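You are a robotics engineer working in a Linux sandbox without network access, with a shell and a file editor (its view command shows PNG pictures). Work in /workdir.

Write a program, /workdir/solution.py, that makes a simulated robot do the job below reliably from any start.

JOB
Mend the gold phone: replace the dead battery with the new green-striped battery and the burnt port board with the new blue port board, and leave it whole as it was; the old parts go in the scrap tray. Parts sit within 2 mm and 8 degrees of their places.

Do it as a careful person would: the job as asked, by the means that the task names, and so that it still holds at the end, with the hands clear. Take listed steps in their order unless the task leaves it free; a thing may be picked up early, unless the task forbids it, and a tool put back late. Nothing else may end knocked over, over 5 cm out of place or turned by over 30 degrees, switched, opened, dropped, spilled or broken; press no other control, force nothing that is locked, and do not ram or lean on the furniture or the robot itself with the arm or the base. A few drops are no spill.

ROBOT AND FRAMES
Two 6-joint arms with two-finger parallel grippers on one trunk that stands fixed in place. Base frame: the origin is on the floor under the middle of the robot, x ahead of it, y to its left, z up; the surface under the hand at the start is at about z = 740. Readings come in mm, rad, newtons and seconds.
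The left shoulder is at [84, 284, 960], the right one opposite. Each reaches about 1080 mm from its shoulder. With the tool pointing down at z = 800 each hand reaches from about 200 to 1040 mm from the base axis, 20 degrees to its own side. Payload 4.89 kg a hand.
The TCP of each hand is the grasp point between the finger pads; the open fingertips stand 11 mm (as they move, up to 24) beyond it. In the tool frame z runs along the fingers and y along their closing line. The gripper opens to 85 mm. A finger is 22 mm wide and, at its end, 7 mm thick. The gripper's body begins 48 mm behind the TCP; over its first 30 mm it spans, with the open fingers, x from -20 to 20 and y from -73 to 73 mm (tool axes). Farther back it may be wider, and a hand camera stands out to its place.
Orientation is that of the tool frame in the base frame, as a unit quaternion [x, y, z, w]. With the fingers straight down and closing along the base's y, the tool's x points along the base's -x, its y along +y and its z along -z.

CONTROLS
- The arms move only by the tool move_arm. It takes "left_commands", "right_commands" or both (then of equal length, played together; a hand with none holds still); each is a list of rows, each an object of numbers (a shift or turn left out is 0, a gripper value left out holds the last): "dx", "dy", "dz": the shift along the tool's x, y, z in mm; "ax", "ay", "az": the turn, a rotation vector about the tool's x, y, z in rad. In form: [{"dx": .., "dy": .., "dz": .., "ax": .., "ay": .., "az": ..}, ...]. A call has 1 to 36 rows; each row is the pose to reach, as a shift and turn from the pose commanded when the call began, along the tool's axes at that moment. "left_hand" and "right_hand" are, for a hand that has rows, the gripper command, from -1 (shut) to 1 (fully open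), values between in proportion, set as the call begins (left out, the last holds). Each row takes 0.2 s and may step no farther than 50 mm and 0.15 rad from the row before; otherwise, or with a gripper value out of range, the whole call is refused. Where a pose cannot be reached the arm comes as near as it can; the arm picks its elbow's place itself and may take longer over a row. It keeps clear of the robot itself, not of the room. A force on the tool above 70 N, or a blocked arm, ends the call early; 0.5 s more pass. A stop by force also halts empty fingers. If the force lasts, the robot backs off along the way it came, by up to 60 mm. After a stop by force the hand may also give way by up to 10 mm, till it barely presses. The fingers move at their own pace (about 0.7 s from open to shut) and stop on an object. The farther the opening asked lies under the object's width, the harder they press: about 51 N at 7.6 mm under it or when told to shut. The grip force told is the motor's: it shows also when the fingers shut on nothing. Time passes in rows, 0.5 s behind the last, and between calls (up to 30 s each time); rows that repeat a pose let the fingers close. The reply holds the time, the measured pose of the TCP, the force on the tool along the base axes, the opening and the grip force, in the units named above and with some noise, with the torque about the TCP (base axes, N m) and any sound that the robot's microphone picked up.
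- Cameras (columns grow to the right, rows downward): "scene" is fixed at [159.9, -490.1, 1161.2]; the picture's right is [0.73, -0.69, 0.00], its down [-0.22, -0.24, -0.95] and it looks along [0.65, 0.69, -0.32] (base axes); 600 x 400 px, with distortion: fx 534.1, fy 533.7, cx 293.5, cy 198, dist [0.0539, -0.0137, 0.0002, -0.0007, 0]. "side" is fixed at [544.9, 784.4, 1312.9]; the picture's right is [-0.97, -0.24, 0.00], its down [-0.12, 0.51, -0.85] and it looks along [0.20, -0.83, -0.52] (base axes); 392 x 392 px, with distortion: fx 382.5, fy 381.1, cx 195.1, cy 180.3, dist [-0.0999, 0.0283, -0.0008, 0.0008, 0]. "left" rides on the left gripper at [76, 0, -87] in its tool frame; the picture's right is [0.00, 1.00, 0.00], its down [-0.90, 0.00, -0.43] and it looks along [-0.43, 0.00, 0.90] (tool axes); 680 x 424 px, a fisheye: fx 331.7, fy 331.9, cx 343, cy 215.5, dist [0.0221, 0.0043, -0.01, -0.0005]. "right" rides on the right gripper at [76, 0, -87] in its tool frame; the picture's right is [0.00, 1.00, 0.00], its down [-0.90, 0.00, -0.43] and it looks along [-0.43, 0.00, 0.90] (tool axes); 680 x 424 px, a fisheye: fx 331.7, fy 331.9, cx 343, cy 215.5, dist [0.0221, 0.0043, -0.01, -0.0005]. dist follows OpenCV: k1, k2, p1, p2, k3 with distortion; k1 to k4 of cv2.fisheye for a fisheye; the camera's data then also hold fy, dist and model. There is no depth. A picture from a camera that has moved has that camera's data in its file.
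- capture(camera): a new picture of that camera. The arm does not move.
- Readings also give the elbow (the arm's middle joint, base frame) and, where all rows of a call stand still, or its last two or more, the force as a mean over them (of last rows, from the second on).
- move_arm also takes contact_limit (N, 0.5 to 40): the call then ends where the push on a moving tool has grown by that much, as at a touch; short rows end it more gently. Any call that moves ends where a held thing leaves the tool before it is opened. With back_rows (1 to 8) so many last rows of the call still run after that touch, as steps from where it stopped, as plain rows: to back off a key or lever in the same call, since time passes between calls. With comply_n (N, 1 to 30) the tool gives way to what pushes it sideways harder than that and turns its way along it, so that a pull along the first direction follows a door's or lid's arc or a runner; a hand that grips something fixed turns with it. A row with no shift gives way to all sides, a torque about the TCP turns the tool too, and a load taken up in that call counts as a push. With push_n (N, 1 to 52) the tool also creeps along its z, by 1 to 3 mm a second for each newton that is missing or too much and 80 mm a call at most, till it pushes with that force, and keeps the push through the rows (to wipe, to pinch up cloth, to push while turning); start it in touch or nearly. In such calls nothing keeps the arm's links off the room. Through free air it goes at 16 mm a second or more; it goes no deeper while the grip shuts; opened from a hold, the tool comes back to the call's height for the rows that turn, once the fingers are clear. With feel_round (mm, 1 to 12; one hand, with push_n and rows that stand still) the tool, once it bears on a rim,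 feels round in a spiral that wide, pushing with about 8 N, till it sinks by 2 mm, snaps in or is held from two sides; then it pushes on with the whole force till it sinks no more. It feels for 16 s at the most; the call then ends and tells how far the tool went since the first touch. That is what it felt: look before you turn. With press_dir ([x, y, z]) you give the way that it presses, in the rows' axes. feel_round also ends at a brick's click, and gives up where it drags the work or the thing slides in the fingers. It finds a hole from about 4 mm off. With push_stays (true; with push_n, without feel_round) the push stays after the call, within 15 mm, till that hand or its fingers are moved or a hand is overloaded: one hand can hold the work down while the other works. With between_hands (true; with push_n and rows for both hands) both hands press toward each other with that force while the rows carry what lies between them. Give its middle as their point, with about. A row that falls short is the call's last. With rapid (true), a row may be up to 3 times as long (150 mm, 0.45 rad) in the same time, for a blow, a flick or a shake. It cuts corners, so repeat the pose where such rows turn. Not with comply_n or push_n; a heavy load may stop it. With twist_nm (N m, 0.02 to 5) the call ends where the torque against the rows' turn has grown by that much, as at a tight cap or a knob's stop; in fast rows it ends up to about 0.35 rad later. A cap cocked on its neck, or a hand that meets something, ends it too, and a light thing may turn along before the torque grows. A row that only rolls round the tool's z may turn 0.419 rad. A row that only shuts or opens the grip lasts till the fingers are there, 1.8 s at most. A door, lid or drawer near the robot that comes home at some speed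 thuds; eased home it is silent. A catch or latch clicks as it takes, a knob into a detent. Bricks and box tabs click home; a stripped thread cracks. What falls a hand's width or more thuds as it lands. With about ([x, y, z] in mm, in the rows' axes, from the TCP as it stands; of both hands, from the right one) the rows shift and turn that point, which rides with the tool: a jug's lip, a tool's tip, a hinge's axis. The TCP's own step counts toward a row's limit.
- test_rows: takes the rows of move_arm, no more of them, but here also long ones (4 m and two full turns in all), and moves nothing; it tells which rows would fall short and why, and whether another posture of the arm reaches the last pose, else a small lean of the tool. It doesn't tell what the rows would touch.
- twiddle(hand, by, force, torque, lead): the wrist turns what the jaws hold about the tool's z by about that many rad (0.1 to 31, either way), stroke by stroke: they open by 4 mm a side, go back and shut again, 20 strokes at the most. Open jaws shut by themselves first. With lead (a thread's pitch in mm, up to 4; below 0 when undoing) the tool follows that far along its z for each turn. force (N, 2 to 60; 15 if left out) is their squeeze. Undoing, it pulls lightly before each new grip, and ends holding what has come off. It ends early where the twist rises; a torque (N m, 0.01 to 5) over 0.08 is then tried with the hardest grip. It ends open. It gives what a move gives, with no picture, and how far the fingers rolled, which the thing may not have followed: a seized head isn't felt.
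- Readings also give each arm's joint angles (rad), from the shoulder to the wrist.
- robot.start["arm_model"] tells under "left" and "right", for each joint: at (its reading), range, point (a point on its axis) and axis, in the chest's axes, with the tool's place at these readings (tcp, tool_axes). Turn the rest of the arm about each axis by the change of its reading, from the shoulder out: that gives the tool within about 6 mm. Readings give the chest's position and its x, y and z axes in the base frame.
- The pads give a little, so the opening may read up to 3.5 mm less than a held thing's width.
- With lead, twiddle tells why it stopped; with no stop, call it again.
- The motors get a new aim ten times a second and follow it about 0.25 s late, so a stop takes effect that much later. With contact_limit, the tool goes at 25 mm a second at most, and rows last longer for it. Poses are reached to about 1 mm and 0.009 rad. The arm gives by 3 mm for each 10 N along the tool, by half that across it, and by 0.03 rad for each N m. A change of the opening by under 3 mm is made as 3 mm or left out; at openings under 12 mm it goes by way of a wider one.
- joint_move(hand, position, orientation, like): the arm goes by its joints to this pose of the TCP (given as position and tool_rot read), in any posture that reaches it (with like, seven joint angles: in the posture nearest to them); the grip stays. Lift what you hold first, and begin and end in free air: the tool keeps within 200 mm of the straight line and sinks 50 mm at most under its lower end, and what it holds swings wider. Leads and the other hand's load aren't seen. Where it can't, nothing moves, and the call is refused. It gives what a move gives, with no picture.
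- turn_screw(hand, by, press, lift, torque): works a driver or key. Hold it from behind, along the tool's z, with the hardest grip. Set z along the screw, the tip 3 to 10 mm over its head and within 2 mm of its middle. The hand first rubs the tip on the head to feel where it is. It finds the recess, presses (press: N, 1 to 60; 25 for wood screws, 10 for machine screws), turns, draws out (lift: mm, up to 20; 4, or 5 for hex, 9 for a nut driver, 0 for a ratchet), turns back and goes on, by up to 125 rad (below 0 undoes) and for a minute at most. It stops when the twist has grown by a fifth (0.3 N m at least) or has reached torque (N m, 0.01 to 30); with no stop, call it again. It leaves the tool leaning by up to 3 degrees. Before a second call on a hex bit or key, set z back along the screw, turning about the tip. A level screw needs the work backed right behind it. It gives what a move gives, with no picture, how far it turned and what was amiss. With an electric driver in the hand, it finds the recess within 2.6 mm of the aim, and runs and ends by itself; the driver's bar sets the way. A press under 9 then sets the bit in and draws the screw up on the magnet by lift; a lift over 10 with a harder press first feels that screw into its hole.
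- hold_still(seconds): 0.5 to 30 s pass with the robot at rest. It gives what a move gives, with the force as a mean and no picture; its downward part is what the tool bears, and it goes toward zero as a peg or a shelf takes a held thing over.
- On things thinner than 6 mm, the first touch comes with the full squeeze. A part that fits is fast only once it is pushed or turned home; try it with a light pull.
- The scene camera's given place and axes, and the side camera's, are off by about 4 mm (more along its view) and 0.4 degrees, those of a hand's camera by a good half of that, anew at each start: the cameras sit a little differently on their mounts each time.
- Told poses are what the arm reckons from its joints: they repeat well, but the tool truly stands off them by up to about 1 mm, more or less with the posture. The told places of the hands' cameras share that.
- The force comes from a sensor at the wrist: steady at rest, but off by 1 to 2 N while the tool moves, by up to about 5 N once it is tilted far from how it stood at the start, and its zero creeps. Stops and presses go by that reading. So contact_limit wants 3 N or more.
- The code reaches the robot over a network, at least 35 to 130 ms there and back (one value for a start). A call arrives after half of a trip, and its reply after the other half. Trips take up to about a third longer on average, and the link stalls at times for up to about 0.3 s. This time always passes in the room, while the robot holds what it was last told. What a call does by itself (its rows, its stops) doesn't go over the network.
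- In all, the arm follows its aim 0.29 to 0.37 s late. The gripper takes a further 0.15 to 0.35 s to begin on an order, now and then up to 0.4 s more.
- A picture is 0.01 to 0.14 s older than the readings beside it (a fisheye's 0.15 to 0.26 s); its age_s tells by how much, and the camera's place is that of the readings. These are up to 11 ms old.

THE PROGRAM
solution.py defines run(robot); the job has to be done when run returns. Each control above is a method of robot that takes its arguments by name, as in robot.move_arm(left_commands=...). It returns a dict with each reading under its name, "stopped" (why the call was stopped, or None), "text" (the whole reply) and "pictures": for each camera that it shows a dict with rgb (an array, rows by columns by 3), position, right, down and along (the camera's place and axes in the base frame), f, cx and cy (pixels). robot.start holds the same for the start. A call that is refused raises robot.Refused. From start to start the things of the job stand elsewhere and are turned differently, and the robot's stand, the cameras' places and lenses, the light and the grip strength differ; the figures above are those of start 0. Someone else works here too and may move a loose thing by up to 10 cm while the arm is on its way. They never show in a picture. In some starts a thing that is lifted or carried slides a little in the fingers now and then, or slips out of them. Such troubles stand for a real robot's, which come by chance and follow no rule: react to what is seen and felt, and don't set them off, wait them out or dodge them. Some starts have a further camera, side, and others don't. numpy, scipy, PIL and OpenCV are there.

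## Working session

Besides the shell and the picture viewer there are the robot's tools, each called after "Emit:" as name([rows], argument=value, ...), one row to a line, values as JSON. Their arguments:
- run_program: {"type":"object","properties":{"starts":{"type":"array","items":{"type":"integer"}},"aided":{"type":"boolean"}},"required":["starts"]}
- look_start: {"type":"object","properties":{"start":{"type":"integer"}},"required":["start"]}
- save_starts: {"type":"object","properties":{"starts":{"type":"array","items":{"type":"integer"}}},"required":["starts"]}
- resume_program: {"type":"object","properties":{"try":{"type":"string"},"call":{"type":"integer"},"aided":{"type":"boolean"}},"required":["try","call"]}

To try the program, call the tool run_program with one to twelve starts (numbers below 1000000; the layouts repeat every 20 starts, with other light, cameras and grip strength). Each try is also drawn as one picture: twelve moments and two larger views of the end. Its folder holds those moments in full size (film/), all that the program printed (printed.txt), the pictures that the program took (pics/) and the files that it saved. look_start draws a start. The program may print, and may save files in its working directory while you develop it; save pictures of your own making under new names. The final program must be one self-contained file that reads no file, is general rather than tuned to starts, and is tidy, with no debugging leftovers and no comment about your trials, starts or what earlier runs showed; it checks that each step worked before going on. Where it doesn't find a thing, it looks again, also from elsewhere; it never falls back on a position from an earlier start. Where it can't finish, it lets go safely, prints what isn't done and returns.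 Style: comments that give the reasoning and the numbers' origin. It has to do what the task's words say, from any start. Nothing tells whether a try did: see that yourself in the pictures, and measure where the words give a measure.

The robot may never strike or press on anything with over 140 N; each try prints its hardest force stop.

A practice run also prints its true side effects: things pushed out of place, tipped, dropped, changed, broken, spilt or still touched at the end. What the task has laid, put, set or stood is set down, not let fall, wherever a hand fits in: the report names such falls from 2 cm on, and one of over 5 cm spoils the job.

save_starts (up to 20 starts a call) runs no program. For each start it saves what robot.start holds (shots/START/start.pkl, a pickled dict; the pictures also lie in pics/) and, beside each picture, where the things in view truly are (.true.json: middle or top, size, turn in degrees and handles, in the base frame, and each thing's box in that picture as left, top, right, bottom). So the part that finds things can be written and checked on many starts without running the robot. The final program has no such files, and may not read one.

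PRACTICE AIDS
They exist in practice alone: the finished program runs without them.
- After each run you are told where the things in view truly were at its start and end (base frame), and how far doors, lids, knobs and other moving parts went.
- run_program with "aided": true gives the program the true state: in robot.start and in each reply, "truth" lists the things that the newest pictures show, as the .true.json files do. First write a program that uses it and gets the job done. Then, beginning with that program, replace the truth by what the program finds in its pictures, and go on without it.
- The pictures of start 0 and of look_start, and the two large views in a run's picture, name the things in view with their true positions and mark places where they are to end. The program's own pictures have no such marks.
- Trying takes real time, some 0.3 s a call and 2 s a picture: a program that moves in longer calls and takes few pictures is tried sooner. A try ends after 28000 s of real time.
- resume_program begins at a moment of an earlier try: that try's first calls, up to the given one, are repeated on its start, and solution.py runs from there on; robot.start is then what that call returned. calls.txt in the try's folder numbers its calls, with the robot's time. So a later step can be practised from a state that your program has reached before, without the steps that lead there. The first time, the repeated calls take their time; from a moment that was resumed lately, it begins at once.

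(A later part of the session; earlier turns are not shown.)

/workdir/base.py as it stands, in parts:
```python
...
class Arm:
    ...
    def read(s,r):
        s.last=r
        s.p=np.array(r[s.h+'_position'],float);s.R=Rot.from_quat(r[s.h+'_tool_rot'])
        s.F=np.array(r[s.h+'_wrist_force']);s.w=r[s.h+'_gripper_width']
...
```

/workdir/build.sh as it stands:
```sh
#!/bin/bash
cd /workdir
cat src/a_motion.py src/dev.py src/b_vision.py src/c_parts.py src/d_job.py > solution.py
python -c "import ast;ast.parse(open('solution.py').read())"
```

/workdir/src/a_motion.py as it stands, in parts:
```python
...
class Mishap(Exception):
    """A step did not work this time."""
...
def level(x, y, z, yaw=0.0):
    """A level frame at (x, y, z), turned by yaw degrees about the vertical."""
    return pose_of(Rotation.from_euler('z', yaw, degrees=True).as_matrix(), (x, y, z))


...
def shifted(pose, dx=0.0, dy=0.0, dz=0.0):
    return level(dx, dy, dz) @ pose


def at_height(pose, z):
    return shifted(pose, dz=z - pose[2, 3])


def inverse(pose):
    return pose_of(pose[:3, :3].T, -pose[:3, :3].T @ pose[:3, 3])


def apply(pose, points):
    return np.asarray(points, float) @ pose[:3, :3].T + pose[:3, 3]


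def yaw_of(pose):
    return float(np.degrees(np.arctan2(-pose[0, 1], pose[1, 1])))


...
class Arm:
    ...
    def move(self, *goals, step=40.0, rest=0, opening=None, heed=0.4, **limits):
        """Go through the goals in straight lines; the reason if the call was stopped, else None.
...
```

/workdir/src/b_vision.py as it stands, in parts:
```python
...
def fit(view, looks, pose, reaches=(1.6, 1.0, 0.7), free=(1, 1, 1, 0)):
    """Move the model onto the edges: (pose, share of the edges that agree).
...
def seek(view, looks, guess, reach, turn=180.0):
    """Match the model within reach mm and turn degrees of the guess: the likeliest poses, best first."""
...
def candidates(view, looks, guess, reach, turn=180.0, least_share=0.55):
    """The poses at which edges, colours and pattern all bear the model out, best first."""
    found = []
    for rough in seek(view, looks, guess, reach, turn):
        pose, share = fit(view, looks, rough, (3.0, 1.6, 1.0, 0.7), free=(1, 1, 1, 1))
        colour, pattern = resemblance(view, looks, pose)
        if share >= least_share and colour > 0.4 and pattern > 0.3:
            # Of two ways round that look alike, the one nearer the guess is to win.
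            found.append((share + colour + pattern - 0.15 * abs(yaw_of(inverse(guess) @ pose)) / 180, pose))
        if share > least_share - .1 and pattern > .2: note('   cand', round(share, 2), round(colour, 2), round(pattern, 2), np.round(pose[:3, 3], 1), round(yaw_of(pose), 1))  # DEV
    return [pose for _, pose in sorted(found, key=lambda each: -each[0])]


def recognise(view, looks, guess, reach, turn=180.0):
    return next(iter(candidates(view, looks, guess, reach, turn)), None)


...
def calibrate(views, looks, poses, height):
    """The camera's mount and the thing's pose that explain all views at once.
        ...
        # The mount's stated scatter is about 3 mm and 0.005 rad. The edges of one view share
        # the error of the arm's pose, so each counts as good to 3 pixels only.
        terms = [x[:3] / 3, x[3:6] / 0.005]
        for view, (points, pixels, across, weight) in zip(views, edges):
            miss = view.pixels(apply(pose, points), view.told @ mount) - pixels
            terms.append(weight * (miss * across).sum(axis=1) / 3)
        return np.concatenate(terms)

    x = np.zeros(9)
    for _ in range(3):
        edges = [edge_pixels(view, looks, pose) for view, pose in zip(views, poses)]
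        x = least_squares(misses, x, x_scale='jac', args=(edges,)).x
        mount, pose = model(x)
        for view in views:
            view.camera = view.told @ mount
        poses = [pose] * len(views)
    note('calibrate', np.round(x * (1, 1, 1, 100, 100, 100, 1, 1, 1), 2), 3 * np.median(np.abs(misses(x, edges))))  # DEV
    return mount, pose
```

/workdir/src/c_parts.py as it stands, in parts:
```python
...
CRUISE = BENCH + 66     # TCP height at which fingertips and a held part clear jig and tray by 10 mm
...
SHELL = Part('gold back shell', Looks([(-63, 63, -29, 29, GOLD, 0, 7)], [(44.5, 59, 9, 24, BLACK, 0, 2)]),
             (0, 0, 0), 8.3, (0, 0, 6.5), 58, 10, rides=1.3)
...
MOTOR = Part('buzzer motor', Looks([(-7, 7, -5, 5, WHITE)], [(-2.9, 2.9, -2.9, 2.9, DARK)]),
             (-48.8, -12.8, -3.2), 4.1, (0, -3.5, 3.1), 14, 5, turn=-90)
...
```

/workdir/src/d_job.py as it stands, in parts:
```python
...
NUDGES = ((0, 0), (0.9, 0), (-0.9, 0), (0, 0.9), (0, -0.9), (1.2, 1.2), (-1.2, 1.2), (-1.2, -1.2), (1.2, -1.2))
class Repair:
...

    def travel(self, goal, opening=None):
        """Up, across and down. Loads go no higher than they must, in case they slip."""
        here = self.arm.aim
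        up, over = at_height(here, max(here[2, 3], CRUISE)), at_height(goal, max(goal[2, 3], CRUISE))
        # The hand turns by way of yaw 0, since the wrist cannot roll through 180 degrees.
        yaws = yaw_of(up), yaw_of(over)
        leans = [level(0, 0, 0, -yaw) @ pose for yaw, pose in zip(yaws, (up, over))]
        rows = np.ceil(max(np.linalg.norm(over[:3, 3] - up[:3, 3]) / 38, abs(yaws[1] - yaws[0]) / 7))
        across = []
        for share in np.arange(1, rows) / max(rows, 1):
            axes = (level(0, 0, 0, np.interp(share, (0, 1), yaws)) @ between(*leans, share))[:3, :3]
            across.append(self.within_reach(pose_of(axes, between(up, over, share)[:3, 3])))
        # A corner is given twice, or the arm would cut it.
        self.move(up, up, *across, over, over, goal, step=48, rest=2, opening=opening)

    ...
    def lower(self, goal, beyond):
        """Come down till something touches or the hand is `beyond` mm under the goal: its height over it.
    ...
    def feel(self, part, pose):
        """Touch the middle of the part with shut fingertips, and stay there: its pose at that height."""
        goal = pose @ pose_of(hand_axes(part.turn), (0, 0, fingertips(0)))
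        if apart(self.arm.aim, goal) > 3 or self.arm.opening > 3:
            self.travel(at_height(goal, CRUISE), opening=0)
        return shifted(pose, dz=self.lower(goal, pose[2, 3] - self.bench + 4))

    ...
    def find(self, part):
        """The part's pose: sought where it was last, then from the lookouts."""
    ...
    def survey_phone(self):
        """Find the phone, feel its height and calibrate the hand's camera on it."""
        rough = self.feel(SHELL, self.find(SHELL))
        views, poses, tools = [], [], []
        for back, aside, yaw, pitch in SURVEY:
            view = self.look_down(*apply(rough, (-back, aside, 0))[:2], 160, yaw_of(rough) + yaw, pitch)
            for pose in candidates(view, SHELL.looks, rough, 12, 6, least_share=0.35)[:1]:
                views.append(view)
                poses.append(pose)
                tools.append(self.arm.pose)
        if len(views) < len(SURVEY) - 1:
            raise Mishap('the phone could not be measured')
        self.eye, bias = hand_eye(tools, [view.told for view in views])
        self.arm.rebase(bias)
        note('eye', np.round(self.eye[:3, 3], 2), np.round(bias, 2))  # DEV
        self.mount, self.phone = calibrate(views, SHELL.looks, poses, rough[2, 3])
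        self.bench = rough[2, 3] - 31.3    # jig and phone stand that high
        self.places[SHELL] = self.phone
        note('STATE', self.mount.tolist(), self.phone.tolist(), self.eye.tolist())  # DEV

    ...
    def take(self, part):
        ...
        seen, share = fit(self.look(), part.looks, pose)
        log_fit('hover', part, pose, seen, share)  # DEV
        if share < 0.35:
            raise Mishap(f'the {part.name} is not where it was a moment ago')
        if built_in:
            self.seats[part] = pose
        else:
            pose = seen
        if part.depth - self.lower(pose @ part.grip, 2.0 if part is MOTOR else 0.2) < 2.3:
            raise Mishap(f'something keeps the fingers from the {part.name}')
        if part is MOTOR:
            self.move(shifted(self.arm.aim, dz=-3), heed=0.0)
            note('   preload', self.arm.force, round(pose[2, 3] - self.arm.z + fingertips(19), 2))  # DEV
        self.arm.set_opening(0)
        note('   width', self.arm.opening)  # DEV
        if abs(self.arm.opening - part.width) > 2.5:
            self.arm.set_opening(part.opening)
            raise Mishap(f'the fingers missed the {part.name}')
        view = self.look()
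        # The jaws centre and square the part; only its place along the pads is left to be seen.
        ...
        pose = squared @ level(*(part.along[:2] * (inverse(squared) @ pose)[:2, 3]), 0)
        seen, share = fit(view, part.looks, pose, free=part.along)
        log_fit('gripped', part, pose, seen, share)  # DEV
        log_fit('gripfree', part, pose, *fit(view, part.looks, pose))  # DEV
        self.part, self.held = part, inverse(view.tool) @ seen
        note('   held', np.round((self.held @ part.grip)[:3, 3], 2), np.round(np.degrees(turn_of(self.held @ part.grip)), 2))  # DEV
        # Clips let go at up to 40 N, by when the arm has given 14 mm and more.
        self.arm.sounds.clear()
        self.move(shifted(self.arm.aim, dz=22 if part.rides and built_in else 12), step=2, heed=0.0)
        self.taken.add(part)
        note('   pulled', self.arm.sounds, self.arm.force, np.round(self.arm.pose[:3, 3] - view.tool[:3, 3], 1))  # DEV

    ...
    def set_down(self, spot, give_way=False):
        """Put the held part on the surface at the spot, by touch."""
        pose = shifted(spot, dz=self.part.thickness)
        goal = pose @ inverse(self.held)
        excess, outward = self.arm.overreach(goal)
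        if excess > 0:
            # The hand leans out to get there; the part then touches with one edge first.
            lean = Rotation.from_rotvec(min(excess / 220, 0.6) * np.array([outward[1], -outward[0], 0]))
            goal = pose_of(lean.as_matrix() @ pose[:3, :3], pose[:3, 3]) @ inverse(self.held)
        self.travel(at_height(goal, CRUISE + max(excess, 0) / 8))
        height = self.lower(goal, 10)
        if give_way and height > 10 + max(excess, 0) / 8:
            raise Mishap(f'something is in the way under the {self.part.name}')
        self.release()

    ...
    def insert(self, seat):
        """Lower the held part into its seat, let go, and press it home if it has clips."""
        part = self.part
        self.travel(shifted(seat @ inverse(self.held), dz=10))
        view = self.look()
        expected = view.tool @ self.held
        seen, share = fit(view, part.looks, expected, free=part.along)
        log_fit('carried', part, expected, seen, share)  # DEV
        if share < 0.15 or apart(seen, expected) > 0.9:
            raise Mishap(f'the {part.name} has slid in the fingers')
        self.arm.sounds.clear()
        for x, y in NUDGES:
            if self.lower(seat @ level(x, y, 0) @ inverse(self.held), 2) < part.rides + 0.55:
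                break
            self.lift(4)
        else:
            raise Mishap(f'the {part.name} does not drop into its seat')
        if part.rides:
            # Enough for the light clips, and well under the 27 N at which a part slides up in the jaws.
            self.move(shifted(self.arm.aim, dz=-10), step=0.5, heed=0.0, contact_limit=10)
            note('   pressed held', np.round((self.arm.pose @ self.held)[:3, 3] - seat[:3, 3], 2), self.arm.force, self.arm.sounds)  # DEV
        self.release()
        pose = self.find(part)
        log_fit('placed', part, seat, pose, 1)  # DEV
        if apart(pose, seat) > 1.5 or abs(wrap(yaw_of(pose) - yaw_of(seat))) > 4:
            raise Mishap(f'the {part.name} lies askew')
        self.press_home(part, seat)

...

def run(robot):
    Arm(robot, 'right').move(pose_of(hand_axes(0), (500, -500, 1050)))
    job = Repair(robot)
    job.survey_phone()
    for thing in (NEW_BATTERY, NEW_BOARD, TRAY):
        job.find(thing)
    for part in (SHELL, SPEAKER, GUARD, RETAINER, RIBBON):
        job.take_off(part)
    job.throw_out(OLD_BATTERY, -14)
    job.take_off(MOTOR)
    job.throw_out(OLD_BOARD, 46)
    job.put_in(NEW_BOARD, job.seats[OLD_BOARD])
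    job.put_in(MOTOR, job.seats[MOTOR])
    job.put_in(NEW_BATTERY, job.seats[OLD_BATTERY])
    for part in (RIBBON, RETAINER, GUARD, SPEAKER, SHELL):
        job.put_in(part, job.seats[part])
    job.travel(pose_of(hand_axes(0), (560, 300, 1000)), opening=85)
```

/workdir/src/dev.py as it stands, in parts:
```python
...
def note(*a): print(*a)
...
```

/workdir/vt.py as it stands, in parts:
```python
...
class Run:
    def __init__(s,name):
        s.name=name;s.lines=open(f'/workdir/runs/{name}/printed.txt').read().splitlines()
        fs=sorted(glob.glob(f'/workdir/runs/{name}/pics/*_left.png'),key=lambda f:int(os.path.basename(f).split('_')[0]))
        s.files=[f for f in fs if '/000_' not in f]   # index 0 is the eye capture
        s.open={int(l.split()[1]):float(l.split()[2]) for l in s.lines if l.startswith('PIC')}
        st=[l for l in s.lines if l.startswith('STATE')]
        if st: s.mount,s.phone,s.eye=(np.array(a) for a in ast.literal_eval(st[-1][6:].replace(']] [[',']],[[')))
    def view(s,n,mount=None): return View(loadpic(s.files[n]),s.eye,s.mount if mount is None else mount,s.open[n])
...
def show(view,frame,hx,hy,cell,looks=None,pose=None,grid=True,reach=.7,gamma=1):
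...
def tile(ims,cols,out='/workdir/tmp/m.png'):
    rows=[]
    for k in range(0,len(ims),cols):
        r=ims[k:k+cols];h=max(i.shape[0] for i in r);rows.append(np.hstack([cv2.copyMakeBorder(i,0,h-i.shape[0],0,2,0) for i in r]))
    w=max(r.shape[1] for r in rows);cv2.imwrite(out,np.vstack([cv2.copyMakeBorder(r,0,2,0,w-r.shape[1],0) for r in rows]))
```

```bash
cd /workdir && grep -v "^   cand" runs/027_start3/printed.txt | cut -c1-200 | sed -n 60,125p; grep -v "^   cand\|^PIC" runs/027_start2/printed.txt | cut -c1-170 | head -80
```

```text
find loudspeaker
PIC 27 85.2 [733.3 146.7 797.4]
   lower [ 0.29 -0.07 -0.45] [ 0.   -0.34 -0.12] [ 0.4 -0.1  1.6]
felt loudspeaker [690.99 147.01 770.5 ] over table seat -0.45 over bench 29.7
PIC 28 54.0 [691.1 147.  798. ]
   FIT hover | loudspeaker | [0.61 0.61 0.  ] 0.99 0.93 | at [690.99, 147.01, 770.5, 0.12]
   lower [-0.31  0.13  0.24] [ 0.11  0.23 -0.12] [-0.1  0.   0.4]
   width 46.0
PIC 29 46.0 [690.7 147.2 787.9]
   FIT gripped | loudspeaker | [0.2 0.  0. ] -0.0 0.97 | at [690.99, 147.27, 770.5, 0.02]
   FIT gripfree | loudspeaker | [0.29 0.22 0.  ] 0.72 0.99 | at [690.99, 147.27, 770.5, 0.02]
   held [-0.4  -0.    0.33] [ 0. -0.  0.]
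   pulled ['heard: pop'] [ 0.1  0.2 -0.2] [ 0.2 -0.2 21.2]
   lower [-0.01 -0.28 -0.29] [-0.34  0.11  0.34] [0.2 0.2 0.5]
===== board guard
PIC 30 84.8 [601.2 296.2 932.8]
find board guard
PIC 31 84.8 [785.  188.6 797.5]
   lower [-0.21  0.04 -0.45] [ 0.    0.   -0.46] [0.7 0.  0.7]
felt board guard [784.99 147.21 770.5 ] over table seat -0.45 over bench 29.7
PIC 32 56.0 [784.9 147.3 797.6]
   FIT hover | board guard | [0.03 0.02 0.  ] -0.39 0.9 | at [784.99, 147.21, 770.5, 0.12]
   lower [-0.21  0.44 -0.2 ] [-0.    0.   -0.12] [-0.3  0.3  0.5]
   width 48.0
PIC 33 48.0 [784.9 147.4 787.3]
   FIT gripped | board guard | [-0.11 -0.    0.  ] 0.0 0.89 | at [784.99, 147.57, 770.5, -0.02]
   FIT gripfree | board guard | [-0.09 -0.03  0.  ] -0.22 0.88 | at [784.99, 147.57, 770.5, -0.02]
   held [-0.12 -0.    0.11] [0. 0. 0.]
   pulled ['heard: pop'] [ 0.1 -0.2  0. ] [ 0.4 -0.3 22. ]
   lower [ 0.21 -0.06 -0.41] [-0.  0. -0.] [ 0.2 -0.2  0.4]
===== steel retainer
PIC 34 84.8 [600.9 297.3 932.8]
find steel retainer
PIC 35 84.8 [771.5 191.1 797.3]
   lower [-0.   -0.13 -0.2 ] [-0.46 -0.34 -0.23] [0.3 0.1 0.9]
felt steel retainer [771.19 148.58 769.6 ] over table seat -0.2 over bench 28.8
PIC 36 53.2 [778.7 148.8 797.2]
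   FIT hover | steel retainer | [-0.02  0.11  0.  ] -0.21 0.95 | at [771.19, 148.58, 769.6, 0.12]
   lower [-0.1  -0.25 -0.49] [ 0.23  0.23 -0.23] [0.2 0.4 0.4]
   width 44.8
PIC 37 44.8 [778.4 148.7 787.4]
   FIT gripped | steel retainer | [ 0.04 -0.    0.  ] -0.0 1.0 | at [771.19, 149.0, 769.6, -0.11]
   FIT gripfree | steel retainer | [ 0.04  0.09 -0.  ] -0.03 1.0 | at [771.19, 149.0, 769.6, -0.11]
   held [-0.23  0.   -0.32] [-0. -0.  0.]
   pulled ['heard: pop'] [0.  0.  0.1] [-0.1 -1.4 22.1]
   lower [ 0.59  0.   -0.18] [-0.34 -0.   -0.35] [ 0.3 -0.1  0.1]
===== ribbon bridge
PIC 38 85.2 [601.2 296.7 932.9]
find ribbon bridge
PIC 39 85.2 [733.4 117.4 797.8]
   lower [ 0.02 -0.06 -0.1 ] [0.4  0.41 0.04] [0.4 0.2 0.8]
felt ribbon bridge [733.66 159.1  769.  ] over table seat -0.1 over bench 28.2
PIC 40 85.2 [733.9 164.2 789.4]
   FIT hover | ribbon bridge | [-0.22 -0.71  0.  ] -0.14 0.73 | at [733.66, 159.1, 769.0, 0.12]
   lower [ 0.03 -0.19  0.22] [-0.13  0.02  0.37] [-0.2 -0.7 -0.2]
   width 80.8
PIC 41 80.8 [733.9 163.8 780.3]
   FIT gripped | ribbon bridge | [-0.   -0.49 -0.  ] -0.0 0.78 | at [733.79, 159.1, 769.0, 0.45]
   FIT gripfree | ribbon bridge | [-0.34 -0.55  0.  ] -0.3 0.89 | at [733.79, 159.1, 769.0, 0.45]
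   held [-0.16 -0.    0.54] [-0.  0. -0.]
   pulled ['heard: pop'] [-0.4 -0.7 -0.6] [-0.   0.3 21. ]
    mv 332.1 [518.6 313.7 806. ] -> [607.3, 250.5, 805.6] F [ 0.2 -1.  -0.4] w 38.0 {} stopped in row 7 (left hand): the held thing left the tool; the commanded pose is now the measured one []
the ribbon bridge slipped out of the fingers; trying again
PIC 42 84.8 [601.5 296.2 932.6]
find ribbon bridge
PIC 43 84.8 [608.9 204.1 797.5]
find gold back shell
   lower [-0.03 -0.14  6.05] [ 0.46  0.11 -0.1 ] [0.1 0.3 0.2]
eye [ 75.82  -0.01 -86.96] [-0.52  1.01  0.  ]
calibrate [ 3.11  1.81 -2.28 -0.27 -0.24 -0.34 -2.72  1.76 -0.2 ] 0.3378532034674421
STATE [[0.9999911655790813, 0.0034481249696424565, -0.0024039962529967323, 3.109790633644941], [-0.0034415433500568, 0.9999903334487985, 0.002736565060553689, 1.807588967
find green-striped battery
find blue port board
find scrap tray
===== gold back shell
find gold back shell
   lower [0.39 0.24 0.  ] [ 0.57  0.11 -0.37] [0.2 0.3 0.2]
felt gold back shell [736.93 145.65 771.8 ] over table seat 0.0 over bench 31.3
   FIT hover | gold back shell | [-0.59 -0.23  0.  ] 0.15 0.63 | at [736.93, 145.65, 771.8, -0.21]
   lower [-0.01 -0.06  0.  ] [ 0.12  0.34 -0.37] [ 0.2  0.7 -0.2]
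   width 58.0
   FIT gripped | gold back shell | [-0.3  0.   0. ] -0.0 0.35 | at [736.93, 146.08, 771.8, -0.53]
   FIT gripfree | gold back shell | [-0.43  0.46  0.  ] -0.52 0.42 | at [736.93, 146.08, 771.8, -0.53]
   held [ 0.24 -0.    0.48] [-0. -0.  0.]
   pulled ['heard: pop'] [-0.1  0.4 -1.6] [-0.7 -0.5 21.3]
   lower [-0.2  -0.97  0.02] [-0.11  0.    0.21] [-0.1  0.2 -0.4]
===== loudspeaker
find loudspeaker
   lower [ 0.09 -0.24 -0.25] [-0.11  0.34  0.21] [0.1 0.4 0.3]
felt loudspeaker [687.93 145.83 770.4 ] over table seat -0.25 over bench 29.9
   FIT hover | loudspeaker | [ 1.7  -0.03  0.  ] 0.41 0.66 | at [687.93, 145.83, 770.4, -0.21]
   lower [-0.41  0.46 -0.16] [-0.   -0.23  0.21] [ 0.   0.4 -0.7]
   width 46.0
   FIT gripped | loudspeaker | [1.61 0.   0.  ] -0.0 0.8 | at [687.93, 145.97, 770.4, -0.01]
   FIT gripfree | loudspeaker | [ 1.76 -0.28  0.  ] 0.69 0.78 | at [687.93, 145.97, 770.4, -0.01]
   held [-1.73  0.    0.29] [-0. -0. -0.]
   pulled ['heard: pop'] [ 0.1  0.6 -1.2] [ 0.2  0.1 21.1]
   lower [-0.08  0.27 -0.45] [-0.12 -0.23  0.21] [0.2 0.5 0.2]
===== board guard
find board guard
   lower [ 0.09 -0.5  -0.05] [-0.23 -0.23  0.09] [-0.3  0.5  0.3]
felt board guard [781.93 145.49 770.6 ] over table seat -0.05 over bench 30.1
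   FIT hover | board guard | [0.69 0.79 0.  ] 1.39 0.45 | at [781.93, 145.49, 770.6, -0.21]
   lower [-0.41 -0.5  -0.7 ] [ 0.23 -0.46 -0.37] [-0.3  0.4 -0.5]
   width 48.0
   FIT gripped | board guard | [1.22 0.   0.  ] -0.0 0.59 | at [781.93, 146.05, 770.6, -0.57]
   FIT gripfree | board guard | [1.2  0.26 0.  ] 0.47 0.65 | at [781.93, 146.05, 770.6, -0.57]
   held [-1.28  0.   -0.35] [-0.  0.  0.]
   pulled ['heard: pop'] [ 0.1  0.5 -1.8] [ 0.1 -0.5 21.8]
   lower [-0.62  0.25  0.05] [ 0.    0.   -0.48] [-0.1  0.4 -0.3]
===== steel retainer
find steel retainer
   lower [0.53 0.02 0.93] [-0.34  0.23 -0.34] [ 0.1  0.7 -0.2]
felt steel retainer [770.2  148.37 769.4 ] over table seat -0.1 over bench 28.9
   FIT hover | steel retainer | [-0.24 -0.43  0.  ] -0.52 0.62 | at [770.2, 148.37, 769.4, 0.34]
   lower [-0.24  0.18  0.01] [-0.34  0.34  0.29] [-0.1  0.3 -0.4]
   width 44.8
   FIT gripped | steel retainer | [-0.32  0.    0.  ] -0.0 0.57 | at [769.96, 147.5, 769.4, 0.06]
   FIT gripfree | steel retainer | [ 0.07 -0.28  0.  ] -0.7 0.7 | at [769.96, 147.5, 769.4, 0.06]
   held [0.11 0.   0.41] [-0. -0. -0.]
   pulled ['heard: pop'] [-0.1  0.5 -1.4] [ 0.1  0.  11.7]
   lower [ 0.11 -0.32 -0.41] [ 0.    0.   -0.14] [ 0.1  0.5 -0.5]
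===== ribbon bridge
find ribbon bridge
   lower [ 0.25 -0.88  0.1 ] [ 0.   -0.    0.04] [0.1 0.5 0.1]
felt ribbon bridge [730.67 157.67 768.9 ] over table seat 0.1 over bench 28.4
   FIT hover | ribbon bridge | [1.02 0.63 0.  ] 0.52 0.61 | at [730.67, 157.67, 768.9, -0.21]
   lower [-0.37  0.28 -0.38] [-0.05  0.02  0.05] [ 0.5  0.  -0.4]
   width 80.8
   FIT gripped | ribbon bridge | [0.   0.77 0.  ] 0.0 0.37 | at [732.33, 157.66, 768.9, -0.39]
   FIT gripfree | ribbon bridge | [-0.94  0.54  0.  ] 0.98 0.67 | at [732.33, 157.66, 768.9, -0.39]
   held [ 0.8  -0.02  2.03] [-0. -0. -0.]
   pulled ['heard: pop'] [ 0.1 -0.1 -1.4] [-2.   0.5 20.4]
   lower [ 0.15 -0.39 -0.24] [-0.21 -0.02  0.37] [-0.1  0.2 -0.5]
===== dead battery
find scrap tray
find dead battery
   lower [ 0.09  0.42 -0.2 ] [-0.23 -0.34  0.32] [ 0.   0.4 -0.2]
felt dead battery [730.93 145.67 767.8 ] over table seat -0.2 over bench 27.3
   FIT hover | dead battery | [ 0.46 -0.33  0.  ] -0.01 0.25 | at [730.93, 145.67, 767.8, -0.21]
the dead battery is not where it was a moment ago; trying again
find scrap tray
find dead battery
   lower [ 0.49  0.62 -0.1 ] [-0.23 -0.23 -0.14] [ 0.1  0.2 -0.2]
felt dead battery [730.93 145.67 767.9 ] over table seat -0.1 over bench 27.4
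   FIT hover | dead battery | [-0.35 -0.09  0.  ] 0.2 0.21 | at [730.93, 145.67, 767.9, -0.21]
```

```bash
cd /workdir && head -30 runs/027_start2/printed.txt | cut -c1-200; cat > n8.py <<'EOF'
from vt import *
r=Run('027_start2')
ims=[]
for n in range(3,10):
    v=r.view(n)
    p2,sh=fit(v,SHELL.looks,r.phone)
    d=inverse(r.phone)@p2
    print(n,np.round(d[:3,3],2),round(yaw_of(d),2),round(sh,2))
    ims.append(show(v,r.phone,72,38,0.25,SHELL.looks,r.phone))
tile(ims,4)
EOF
python n8.py
```

```text
find gold back shell
PIC 1 85.2 [741.  131.  972.5]
   cand 0.76 0.91 0.91 [735.9 142.9 766.2] -0.2
   cand 0.11 0.27 0.23 [934.2  -1.9 757. ] -42.1
   cand 0.18 0.31 0.39 [914.5  -9.2 758.5] 20.1
   cand 0.11 0.23 0.33 [614.  -31.1 759. ] 35.4
PIC 2 85.2 [776.9 143.3 797.7]
   cand 0.96 0.8 0.85 [737.1 143.5 765.7] -0.2
   lower [-0.03 -0.14  6.05] [ 0.46  0.11 -0.1 ] [0.1 0.3 0.2]
PIC 3 85.2 [736.7 184.2 792.4]
   cand 0.66 0.82 0.75 [739.7 143.9 769.1] -0.0
PIC 4 85.2 [777.8 143.9 792.7]
   cand 0.65 0.78 0.73 [735.4 142.7 769.7] -0.2
PIC 5 85.2 [768.5  64.7 792.5]
   cand 0.77 0.92 0.3 [735.5 138.1 772.3] -0.5
PIC 6 85.2 [768.6 223.8 792.1]
   cand 0.75 0.8 0.4 [735.  148.2 771.9] 0.0
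PIC 7 85.2 [752.1 144.5 812.8]
   cand 0.67 0.79 0.43 [731.5 141.6 773.4] -0.3
PIC 8 85.2 [737.9 128.1 812.9]
   cand 0.63 0.67 0.49 [734.4 147.3 769.2] -1.0
PIC 9 85.2 [737.6 102.7 792.9]
   cand 0.6 0.67 0.65 [734.7 147.8 770. ] -1.0
eye [ 75.82  -0.01 -86.96] [-0.52  1.01  0.  ]
calibrate [ 3.11  1.81 -2.28 -0.27 -0.24 -0.34 -2.72  1.76 -0.2 ] 0.3378532034674421
STATE [[0.9999911655790813, 0.0034481249696424565, -0.0024039962529967323, 3.109790633644941], [-0.0034415433500568, 0.9999903334487985, 0.002736565060553689, 1.8075889679224688], [0.00241340903296021
find green-striped battery
PIC 10 85.2 [741.7 129.9 972.2]
   cand 0.5 0.89 0.87 [632.  -13.4 756.8] -16.6
   cand 0.48 0.74 0.29 [641.6 -16.1 756.9] 163.4
3 [0.01 0.14 0.  ] 0.36 0.62
4 [ 0.64 -0.15  0.  ] 0.3 0.62
5 [-0.8 -1.2  0. ] -0.01 0.77
6 [-0.92  1.46  0.  ] 0.32 0.77
7 [ 0.04 -0.35  0.  ] 0.16 0.49
8 [-0.09  0.47  0.  ] -0.47 0.63
9 [0.21 0.16 0.  ] -0.61 0.51
```

View /workdir/tmp/m.png

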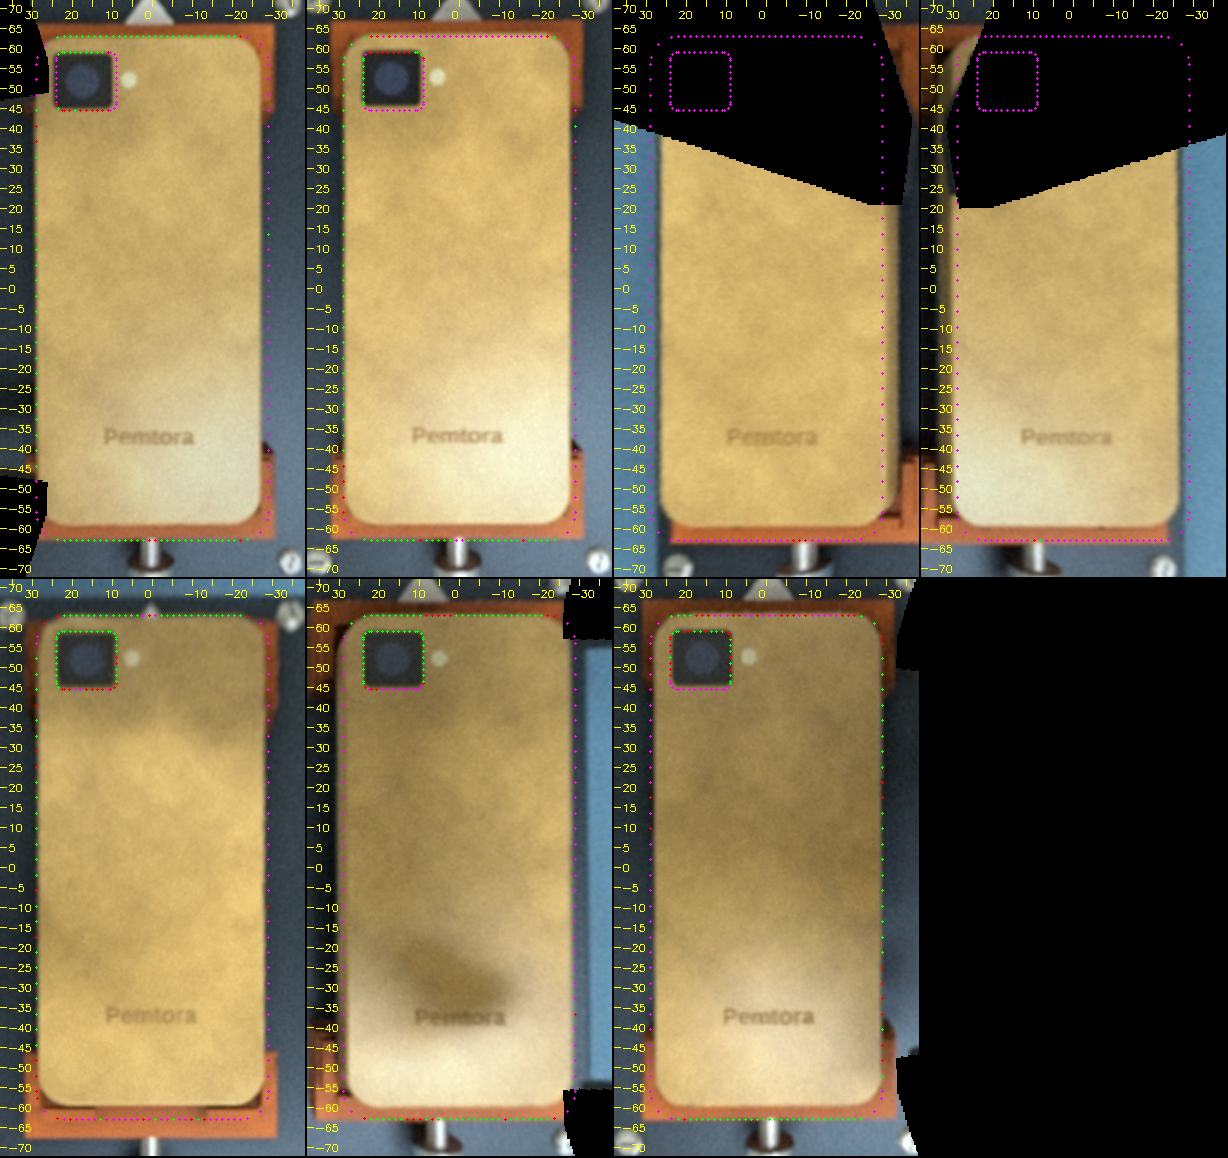

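```bash
cd /workdir && cat > n9.py <<'EOF'
from vt import *
r=Run('027_start3')
ims=[cv2.imread(r.files[n]) for n in (41,42,43,44)]
tile(ims,2)
EOF
python n9.py; grep -n "" runs/027_start3/printed.txt | sed -n '/slipped/,+22p' | cut -c1-160; grep -n "thud\|heard" runs/027_start3/calls.txt | head
```

```text
73:the gold back shell slipped out of the fingers; trying again
74:PIC 21 85.2 [600.4 297.  933.2]
75:find gold back shell
76:PIC 22 85.2 [584.6 249.5 797.4]
77:   cand 0.96 0.86 0.85 [572.9 250.9 749.1] -4.6
78:PIC 23 85.2 [614.6 247.3 797.5]
79:   cand 0.96 0.86 0.85 [572.5 250.7 748.7] -4.6
80:   lower [-0.22 -0.83  0.21] [-0.01 -0.34  0.39] [-0.4 -0.1  0.3]
81:felt gold back shell [572.51 250.73 748.9 ] over table seat -23.2 over bench 8.1
82:PIC 24 68.5 [572.5 250.9 773.8]
83:   FIT hover | gold back shell | [0.06 0.31 0.  ] 0.02 0.95 | at [572.51, 250.73, 748.9, -4.63]
84:   lower [-0.01 -0.21  0.1 ] [ 0.    0.   -0.43] [0.  0.3 0.4]
85:   width 58.0
86:PIC 25 58.0 [572.6 250.8 761.5]
87:   FIT gripped | gold back shell | [ 0.27  0.   -0.  ] -0.0 0.91 | at [572.55, 250.57, 748.9, -4.97]
88:   FIT gripfree | gold back shell | [ 0.25 -0.02 -0.  ] 0.23 0.96 | at [572.55, 250.57, 748.9, -4.97]
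89:   held [-0.36  0.    0.19] [ 0.  0. -0.]
90:   pulled [] [-0.2  0.5  0.1] [ 0.1  0.3 12. ]
91:   lower [-0.45 -0.54 -0.09] [-0.11 -0.11  0.23] [0.1 0.2 1. ]
92:===== loudspeaker
93:PIC 26 85.2 [601.6 296.2 932.5]
94:find loudspeaker
95:PIC 27 85.2 [733.3 146.7 797.4]
160:the ribbon bridge slipped out of the fingers; trying again
161:PIC 42 84.8 [601.5 296.2 932.6]
162:find ribbon bridge
163:PIC 43 84.8 [608.9 204.1 797.5]
164:   cand 0.45 0.2 0.24 [657.2 269.3 760.6] 90.0
165:   cand 0.45 0.19 0.32 [657.2 269.3 760.6] -90.0
166:   cand 0.45 0.19 0.26 [652.4 270.3 773.4] 90.0
167:   cand 0.45 0.19 0.35 [652.4 270.3 773.4] -90.0
168:   cand 0.72 0.62 0.6 [558.2 140.  770.1] 0.6
169:   cand 0.62 0.65 0.87 [559.2 139.9 770. ] -179.4
170:PIC 44 84.8 [559.1 181.4 796.6]
171:   cand 0.54 0.63 0.34 [504.2 169.8 743.4] -179.2
172:   cand 0.5 0.63 0.45 [502.4 169.  747.1] 0.8
173:   cand 0.46 0.56 0.31 [472.  152.8 746.4] -89.2
174:   cand 0.45 0.65 0.28 [537.2 166.8 759.2] -179.4
175:   cand 0.45 0.64 0.36 [537.2 166.8 759.2] 0.6
176:   cand 0.49 0.65 0.35 [666.7 143.9 769.2] -89.9
177:   cand 0.49 0.65 0.3 [666.7 143.9 769.2] 90.1
178:   cand 0.46 0.64 0.37 [536.5 165.2 766.4] 0.6
179:   cand 0.46 0.65 0.3 [536.4 165.  767.4] -179.4
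180:PIC 45 84.8 [740.9 130.6 972.6]
181:   cand 0.42 0.73 0.58 [672.5 147.4 747.8] 90.0
182:   cand 0.42 0.74 0.55 [672.5 147.4 747.8] -90.0
```

View /workdir/tmp/m.png

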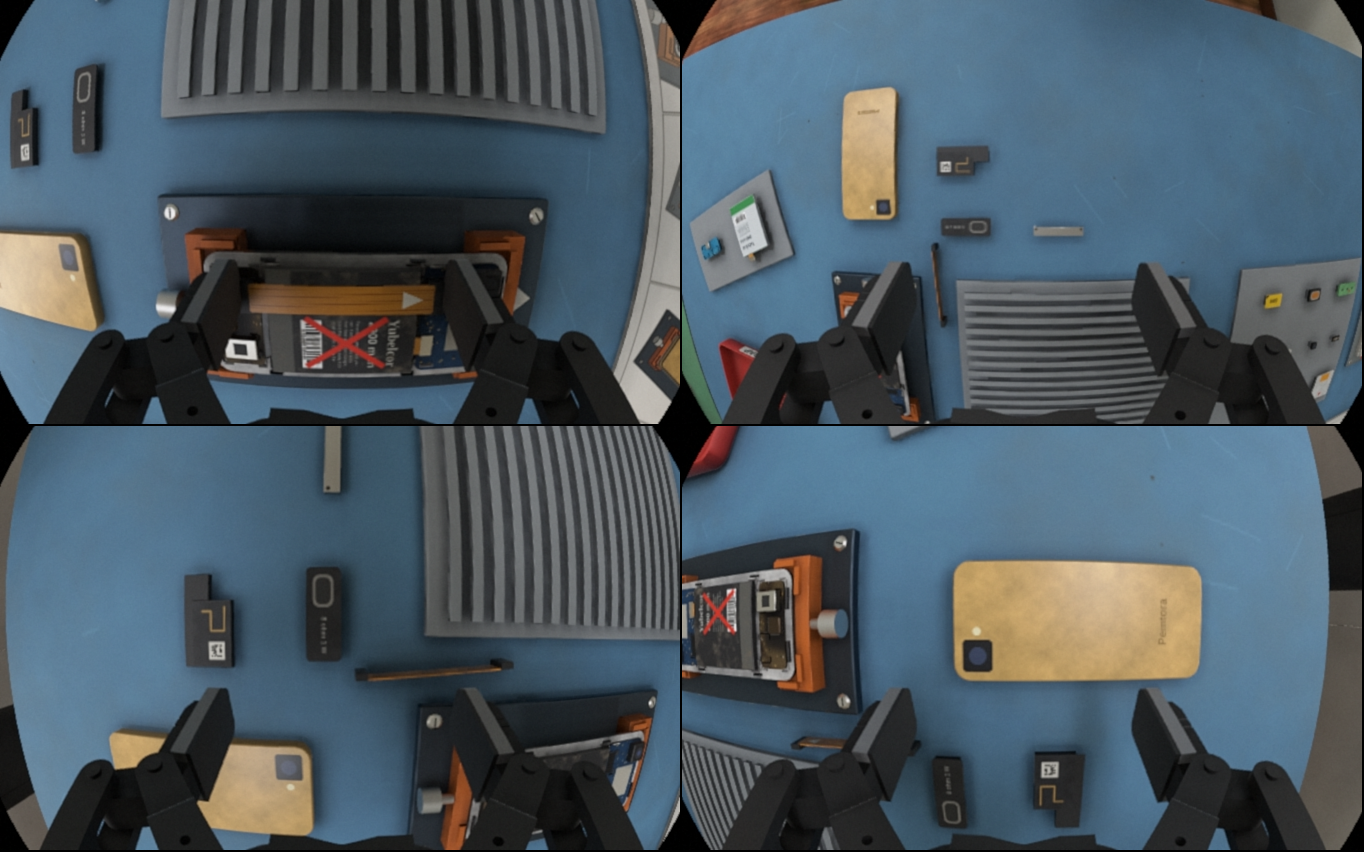

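```bash
cd /workdir && sed -n 62,73p runs/027_start3/printed.txt | cut -c1-220; grep -c "slid\|slipped" runs/027_start*/printed.txt; cat > ed.py <<'EOF'
A,B,C,D='/workdir/src/a_motion.py','/workdir/src/b_vision.py','/workdir/src/c_parts.py','/workdir/src/d_job.py'
def sub(f,a,b):
    s=open(f).read(); assert s.count(a)==1,(f,s.count(a),a); open(f,'w').write(s.replace(a,b))
EOF
python - <<'EOF'
from ed import *
sub(D,"""        rough = self.feel(SHELL, self.find(SHELL))
""","""        seen = self.find(SHELL)
        rough = self.feel(SHELL, seen)
        # What the phone's height by sight is off by, the camera's is: that gives the first guess.
        self.mount = shifted(self.mount, dz=seen[2, 3] - rough[2, 3])
""")
sub(B,"""    x = np.zeros(9)
""","""    x = np.zeros(9)
    x[:3] = (inverse(views[0].told) @ views[0].camera)[:3, 3]
""")
sub(B,"""    return mount, pose
""","""    return mount, pose, np.median([fit(view, looks, pose, (0.7,), free=0)[1] for view in views])
""")
sub(D,"""        self.mount, self.phone = calibrate(views, SHELL.looks, poses, rough[2, 3])
""","""        self.mount, self.phone, share = calibrate(views, SHELL.looks, poses, rough[2, 3])
        note('calshare', share)  # DEV
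""")
# carry height
sub(D,"""        here = self.arm.aim
        up, over = at_height(here, max(here[2, 3], CRUISE)), at_height(goal, max(goal[2, 3], CRUISE))
""","""        here = self.arm.aim
        up, over = self.cruising(here), self.cruising(goal)
""")
sub(D,"""    def travel(self, goal""","""    def cruising(self, pose):
        \"\"\"The pose at a height from which the hand may go anywhere.\"\"\"
        if not self.part:
            return at_height(pose, max(pose[2, 3], CRUISE))
        # The phone is the highest thing around; the load's lowest corner passes 5 mm over it.
        x, y = self.part.looks.half
        corners = [(i * x, j * y, -self.part.thickness) for i in (-1, 1) for j in (-1, 1)]
        return shifted(pose, dz=self.phone[2, 3] + 5 - apply(pose @ self.held, corners)[:, 2].min())

    def travel(self, goal""")
sub(D,"""        self.travel(at_height(goal, CRUISE + max(excess, 0) / 8))
""","""        self.travel(self.cruising(goal))
""")
sub(D,"""        self.travel(shifted(seat @ inverse(self.held), dz=10))
""","""        self.travel(self.cruising(seat @ inverse(self.held)))
""")
sub(D,"""        self.move(shifted(self.arm.aim, dz=22 if part.rides and built_in else 12), step=2, heed=0.0)
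""","""        slack = self.arm.force[2]
        self.move(shifted(self.arm.aim, dz=10), step=2, heed=0.0)
        for _ in range(3):
            if self.arm.force[2] < slack - 6 - 8 * (part is MOTOR):
                self.move(shifted(self.arm.aim, dz=5), step=2, heed=0.0)
""")
sub(D,"""        for x, y in NUDGES:
            if self.lower(seat @ level(x, y, 0) @ inverse(self.held), 2) < part.rides + 0.55:
""","""        # The motor's brackets stop the fingertips 2.7 mm under its top.
        early = max((self.held @ part.grip)[2, 3] * -1 + part.depth - 2.7, 0) if part is MOTOR else part.rides
        note('   early', round(early, 2))  # DEV
        for x, y in NUDGES:
            if self.lower(seat @ level(x, y, 0) @ inverse(self.held), 2) < early + 0.55:
""")
sub(D,"""        if part.depth - self.lower(pose @ part.grip, 2.0 if part is MOTOR else 0.2) < 2.3:
            raise Mishap(f'something keeps the fingers from the {part.name}')
        if part is MOTOR:
""","""        if part.depth - self.lower(pose @ part.grip, 2.0 if part is MOTOR and built_in else 0.2) < 2.3:
            raise Mishap(f'something keeps the fingers from the {part.name}')
        if part is MOTOR and built_in:
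""")
sub(B,"""def recognise(view, looks, guess, reach, turn=180.0):
    return""","""def recognise(view, looks, guess, reach, turn=180.0):
    return""")
sub(B,"""    for rough in seek(view, looks, guess, reach, turn):
""","""    for rough in [guess, *seek(view, looks, guess, reach, turn)]:
""")
EOF
./build.sh; cat > n10.py <<'EOF'
from vt import *
for name in ('027_start0','027_start1','027_start2','027_start3'):
    r=Run(name)
    L=[l for l in r.lines[:30]]
    # first close view
    i=[k for k,l in enumerate(L) if l.startswith('   lower')][0]
    n0=int([l for l in L[:i] if l.startswith('PIC')][-1].split()[1])
    v=r.view(n0,np.eye(4))
    seen=recognise(v,SHELL.looks,shifted(r.phone,dz=-8),12,6)
    rough=at_height(seen,r.phone[2,3]);m=level(0,0,seen[2,3]-rough[2,3])
    views=[r.view(n,m) for n in range(n0+1,n0+8)]
    poses=[candidates(v,SHELL.looks,rough,12,6,least_share=.35)[0] for v in views]
    mount,phone,sh=calibrate(views,SHELL.looks,poses,rough[2,3])
    print(name,np.round(phone[:3,3],2),round(yaw_of(phone),2),sh,[round(fit(v,SHELL.looks,phone,(.7,),free=0)[1],2) for v in views])
EOF
python n10.py | grep -v cand
```

```text
felt gold back shell [739.99 147.12 772.  ] over table seat -0.1 over bench 31.2
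PIC 19 68.0 [740.2 147.6 796.4]
   FIT hover | gold back shell | [0.2  0.18 0.  ] -0.05 0.93 | at [739.99, 147.12, 772.0, 0.12]
   lower [-0.11  0.43 -0.2 ] [ 0.   -0.11 -0.  ] [0.  0.2 0.2]
   width 58.0
PIC 20 58.0 [739.8 147.2 784.4]
   FIT gripped | gold back shell | [ 0.22 -0.    0.  ] 0.0 0.93 | at [739.99, 147.42, 772.0, 0.1]
   FIT gripfree | gold back shell | [0.21 0.02 0.  ] -0.04 0.93 | at [739.99, 147.42, 772.0, 0.1]
   held [-0.35  0.    0.26] [-0.  0.  0.]
   pulled ['heard: pop'] [ 0.1  0.1 -0.1] [ 0.4  0.3 21.5]
    mv 121.7 [542.4 248.7 806. ] -> [541.3, 249.7, 806.6] F [ 0.3 -0.1  0. ] w 0.0 {} stopped in row 9 (left hand): the held thing left the tool; the commanded pose is now the measured one []
the gold back shell slipped out of the fingers; trying again
runs/027_start0/printed.txt:0
runs/027_start1/printed.txt:2
runs/027_start2/printed.txt:0
runs/027_start3/printed.txt:2
calibrate [-1.52 -1.22 -2.59 -0.29  0.31 -0.26  1.05 -0.94  0.21] 0.22371508025405634
027_start0 [739.93 146.98 771.4 ] 0.05 0.8187134502923976 [np.float64(0.97), np.float64(0.94), np.float64(0.79), np.float64(0.77), np.float64(0.74), np.float64(0.91), np.float64(0.82)]
calibrate [-0.74  2.77  4.47 -0.02  0.01  0.09  0.85  2.79 -0.01] 0.2448451632786947
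027_start1 [738.5  148.46 771.6 ] 0.09 0.9157303370786517 [np.float64(0.98), np.float64(0.92), np.float64(0.74), np.float64(0.74), np.float64(0.93), np.float64(0.86), np.float64(0.93)]
calibrate [ 2.34  1.22 -5.74 -0.53  0.2  -0.13 -3.03  1.77  0.04] 0.21135073116895842
027_start2 [738.67 146.06 771.8 ] -0.04 0.8146067415730337 [np.float64(0.72), np.float64(0.92), np.float64(0.82), np.float64(0.79), np.float64(0.79), np.float64(0.9), np.float64(0.81)]
calibrate [ 0.42  1.27 -1.57  0.04  0.01 -0.13 -0.49  1.34  0.03] 0.24749465194452452
027_start3 [739.99 147.11 772.1 ] 0.12 0.9101123595505618 [np.float64(0.97), np.float64(0.94), np.float64(0.79), np.float64(0.74), np.float64(0.93), np.float64(0.9), np.float64(0.91)]
```

```bash
cd /workdir && grep -B14 -A3 "slid" runs/027_start1/printed.txt | grep -v cand | cut -c1-170 | head -40; cat > src/dev.py <<'EOF'


# DEV-BEGIN
import builtins
VERBOSE = False
np.set_printoptions(suppress=True, linewidth=200)
COUNT = dict(pic=0, log=None, t=0)
def note(*a):
    if COUNT['log'] is None: builtins.print(*a)
    else: builtins.print(*a, file=COUNT['log'], flush=True)
def print(*a):
    builtins.print(*a)
    if COUNT['log']: note('!!', *a)
def start_log(): COUNT['log'] = open('log.txt', 'w')
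def trace(arm, reply, leg, limits):
    COUNT['t'] = reply.get('time')
    if VERBOSE or (reply['stopped'] and 'as was asked' not in reply['stopped']) or 'out of reach' in reply['text'] or 'thud' in reply['text']:
        note('    mv', reply.get('time'), np.round(leg[-1][:3, 3], 1), '->', reply[arm.side + '_position'], 'F', arm.force, 'w', arm.opening, limits, reply['stopped'] or '', [l for l in reply['text'].splitlines() if l.startswith('heard')])
def log_picture(job):
    COUNT['pic'] += 1
    note('PIC', COUNT['pic'], job.arm.opening, np.round(job.arm.pose[:3, 3], 1), COUNT['t'])
def log_fit(tag, part, a, b, share):
    d = inverse(a) @ b
    note('   FIT', tag, '|', part.name, '|', np.round(d[:3, 3], 2), round(yaw_of(d), 2), round(share, 2), '| at', [round(float(v), 2) for v in (*a[:3, 3], yaw_of(a))])
# DEV-END
EOF
python - <<'EOF'
from ed import *
sub(D,"def run(robot):\n","def run(robot):\n    start_log()  # DEV\n")
sub(D,"""        note('calshare', share)  # DEV
""","""        note('calshare', share)  # DEV
        if share < 0.72:
            raise Mishap('the views of the phone do not agree')
""")
sub('vt.py',"s.lines=open(f'/workdir/runs/{name}/printed.txt').read().splitlines()","f=f'/workdir/runs/{name}/log.txt';s.lines=open(f if os.path.exists(f) else f.replace('log.txt','printed.txt')).read().splitlines()")
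EOF
./build.sh
```

```text
   lower [ -0.15   0.03 -10.72] [0.   0.   0.02] [0.2 0.  1. ]
felt blue port board [638.52 267.97 745.3 ] over table seat -22.9 over bench 5.0
PIC 74 14.0 [633.8 269.4 776.4]
   FIT hover | blue port board | [0.18 0.75 0.  ] 0.05 0.7 | at [638.52, 267.97, 745.3, 1.76]
   lower [-0.26 -0.07  0.3 ] [-0.19  0.25 -0.08] [0.2 0.7 0.1]
   width 8.8
PIC 75 8.8 [633.9 270.9 767.3]
   FIT gripped | blue port board | [0.   0.44 0.  ] -0.0 0.36 | at [639.14, 268.73, 745.3, 1.71]
   FIT gripfree | blue port board | [0.15 0.44 0.  ] -0.36 0.28 | at [639.14, 268.73, 745.3, 1.71]
   held [-0.07  0.    0.17] [-0.  0. -0.]
   pulled [] [-0.1  0.4 -0.4] [-0.3  0.1 11.9]
PIC 76 8.8 [684.6 149.3 800.9]
   FIT carried | blue port board | [-0.   -0.93  0.  ] -0.0 0.28 | at [689.9, 147.65, 778.94, 1.75]
the blue port board has slid in the fingers; trying again
   lower [-0.16 -0.35  1.42] [ 0.22  0.21 -0.26] [-0.2  0.8  0.3]
PIC 77 85.3 [596.1 294.9 932.9]
find blue port board
```

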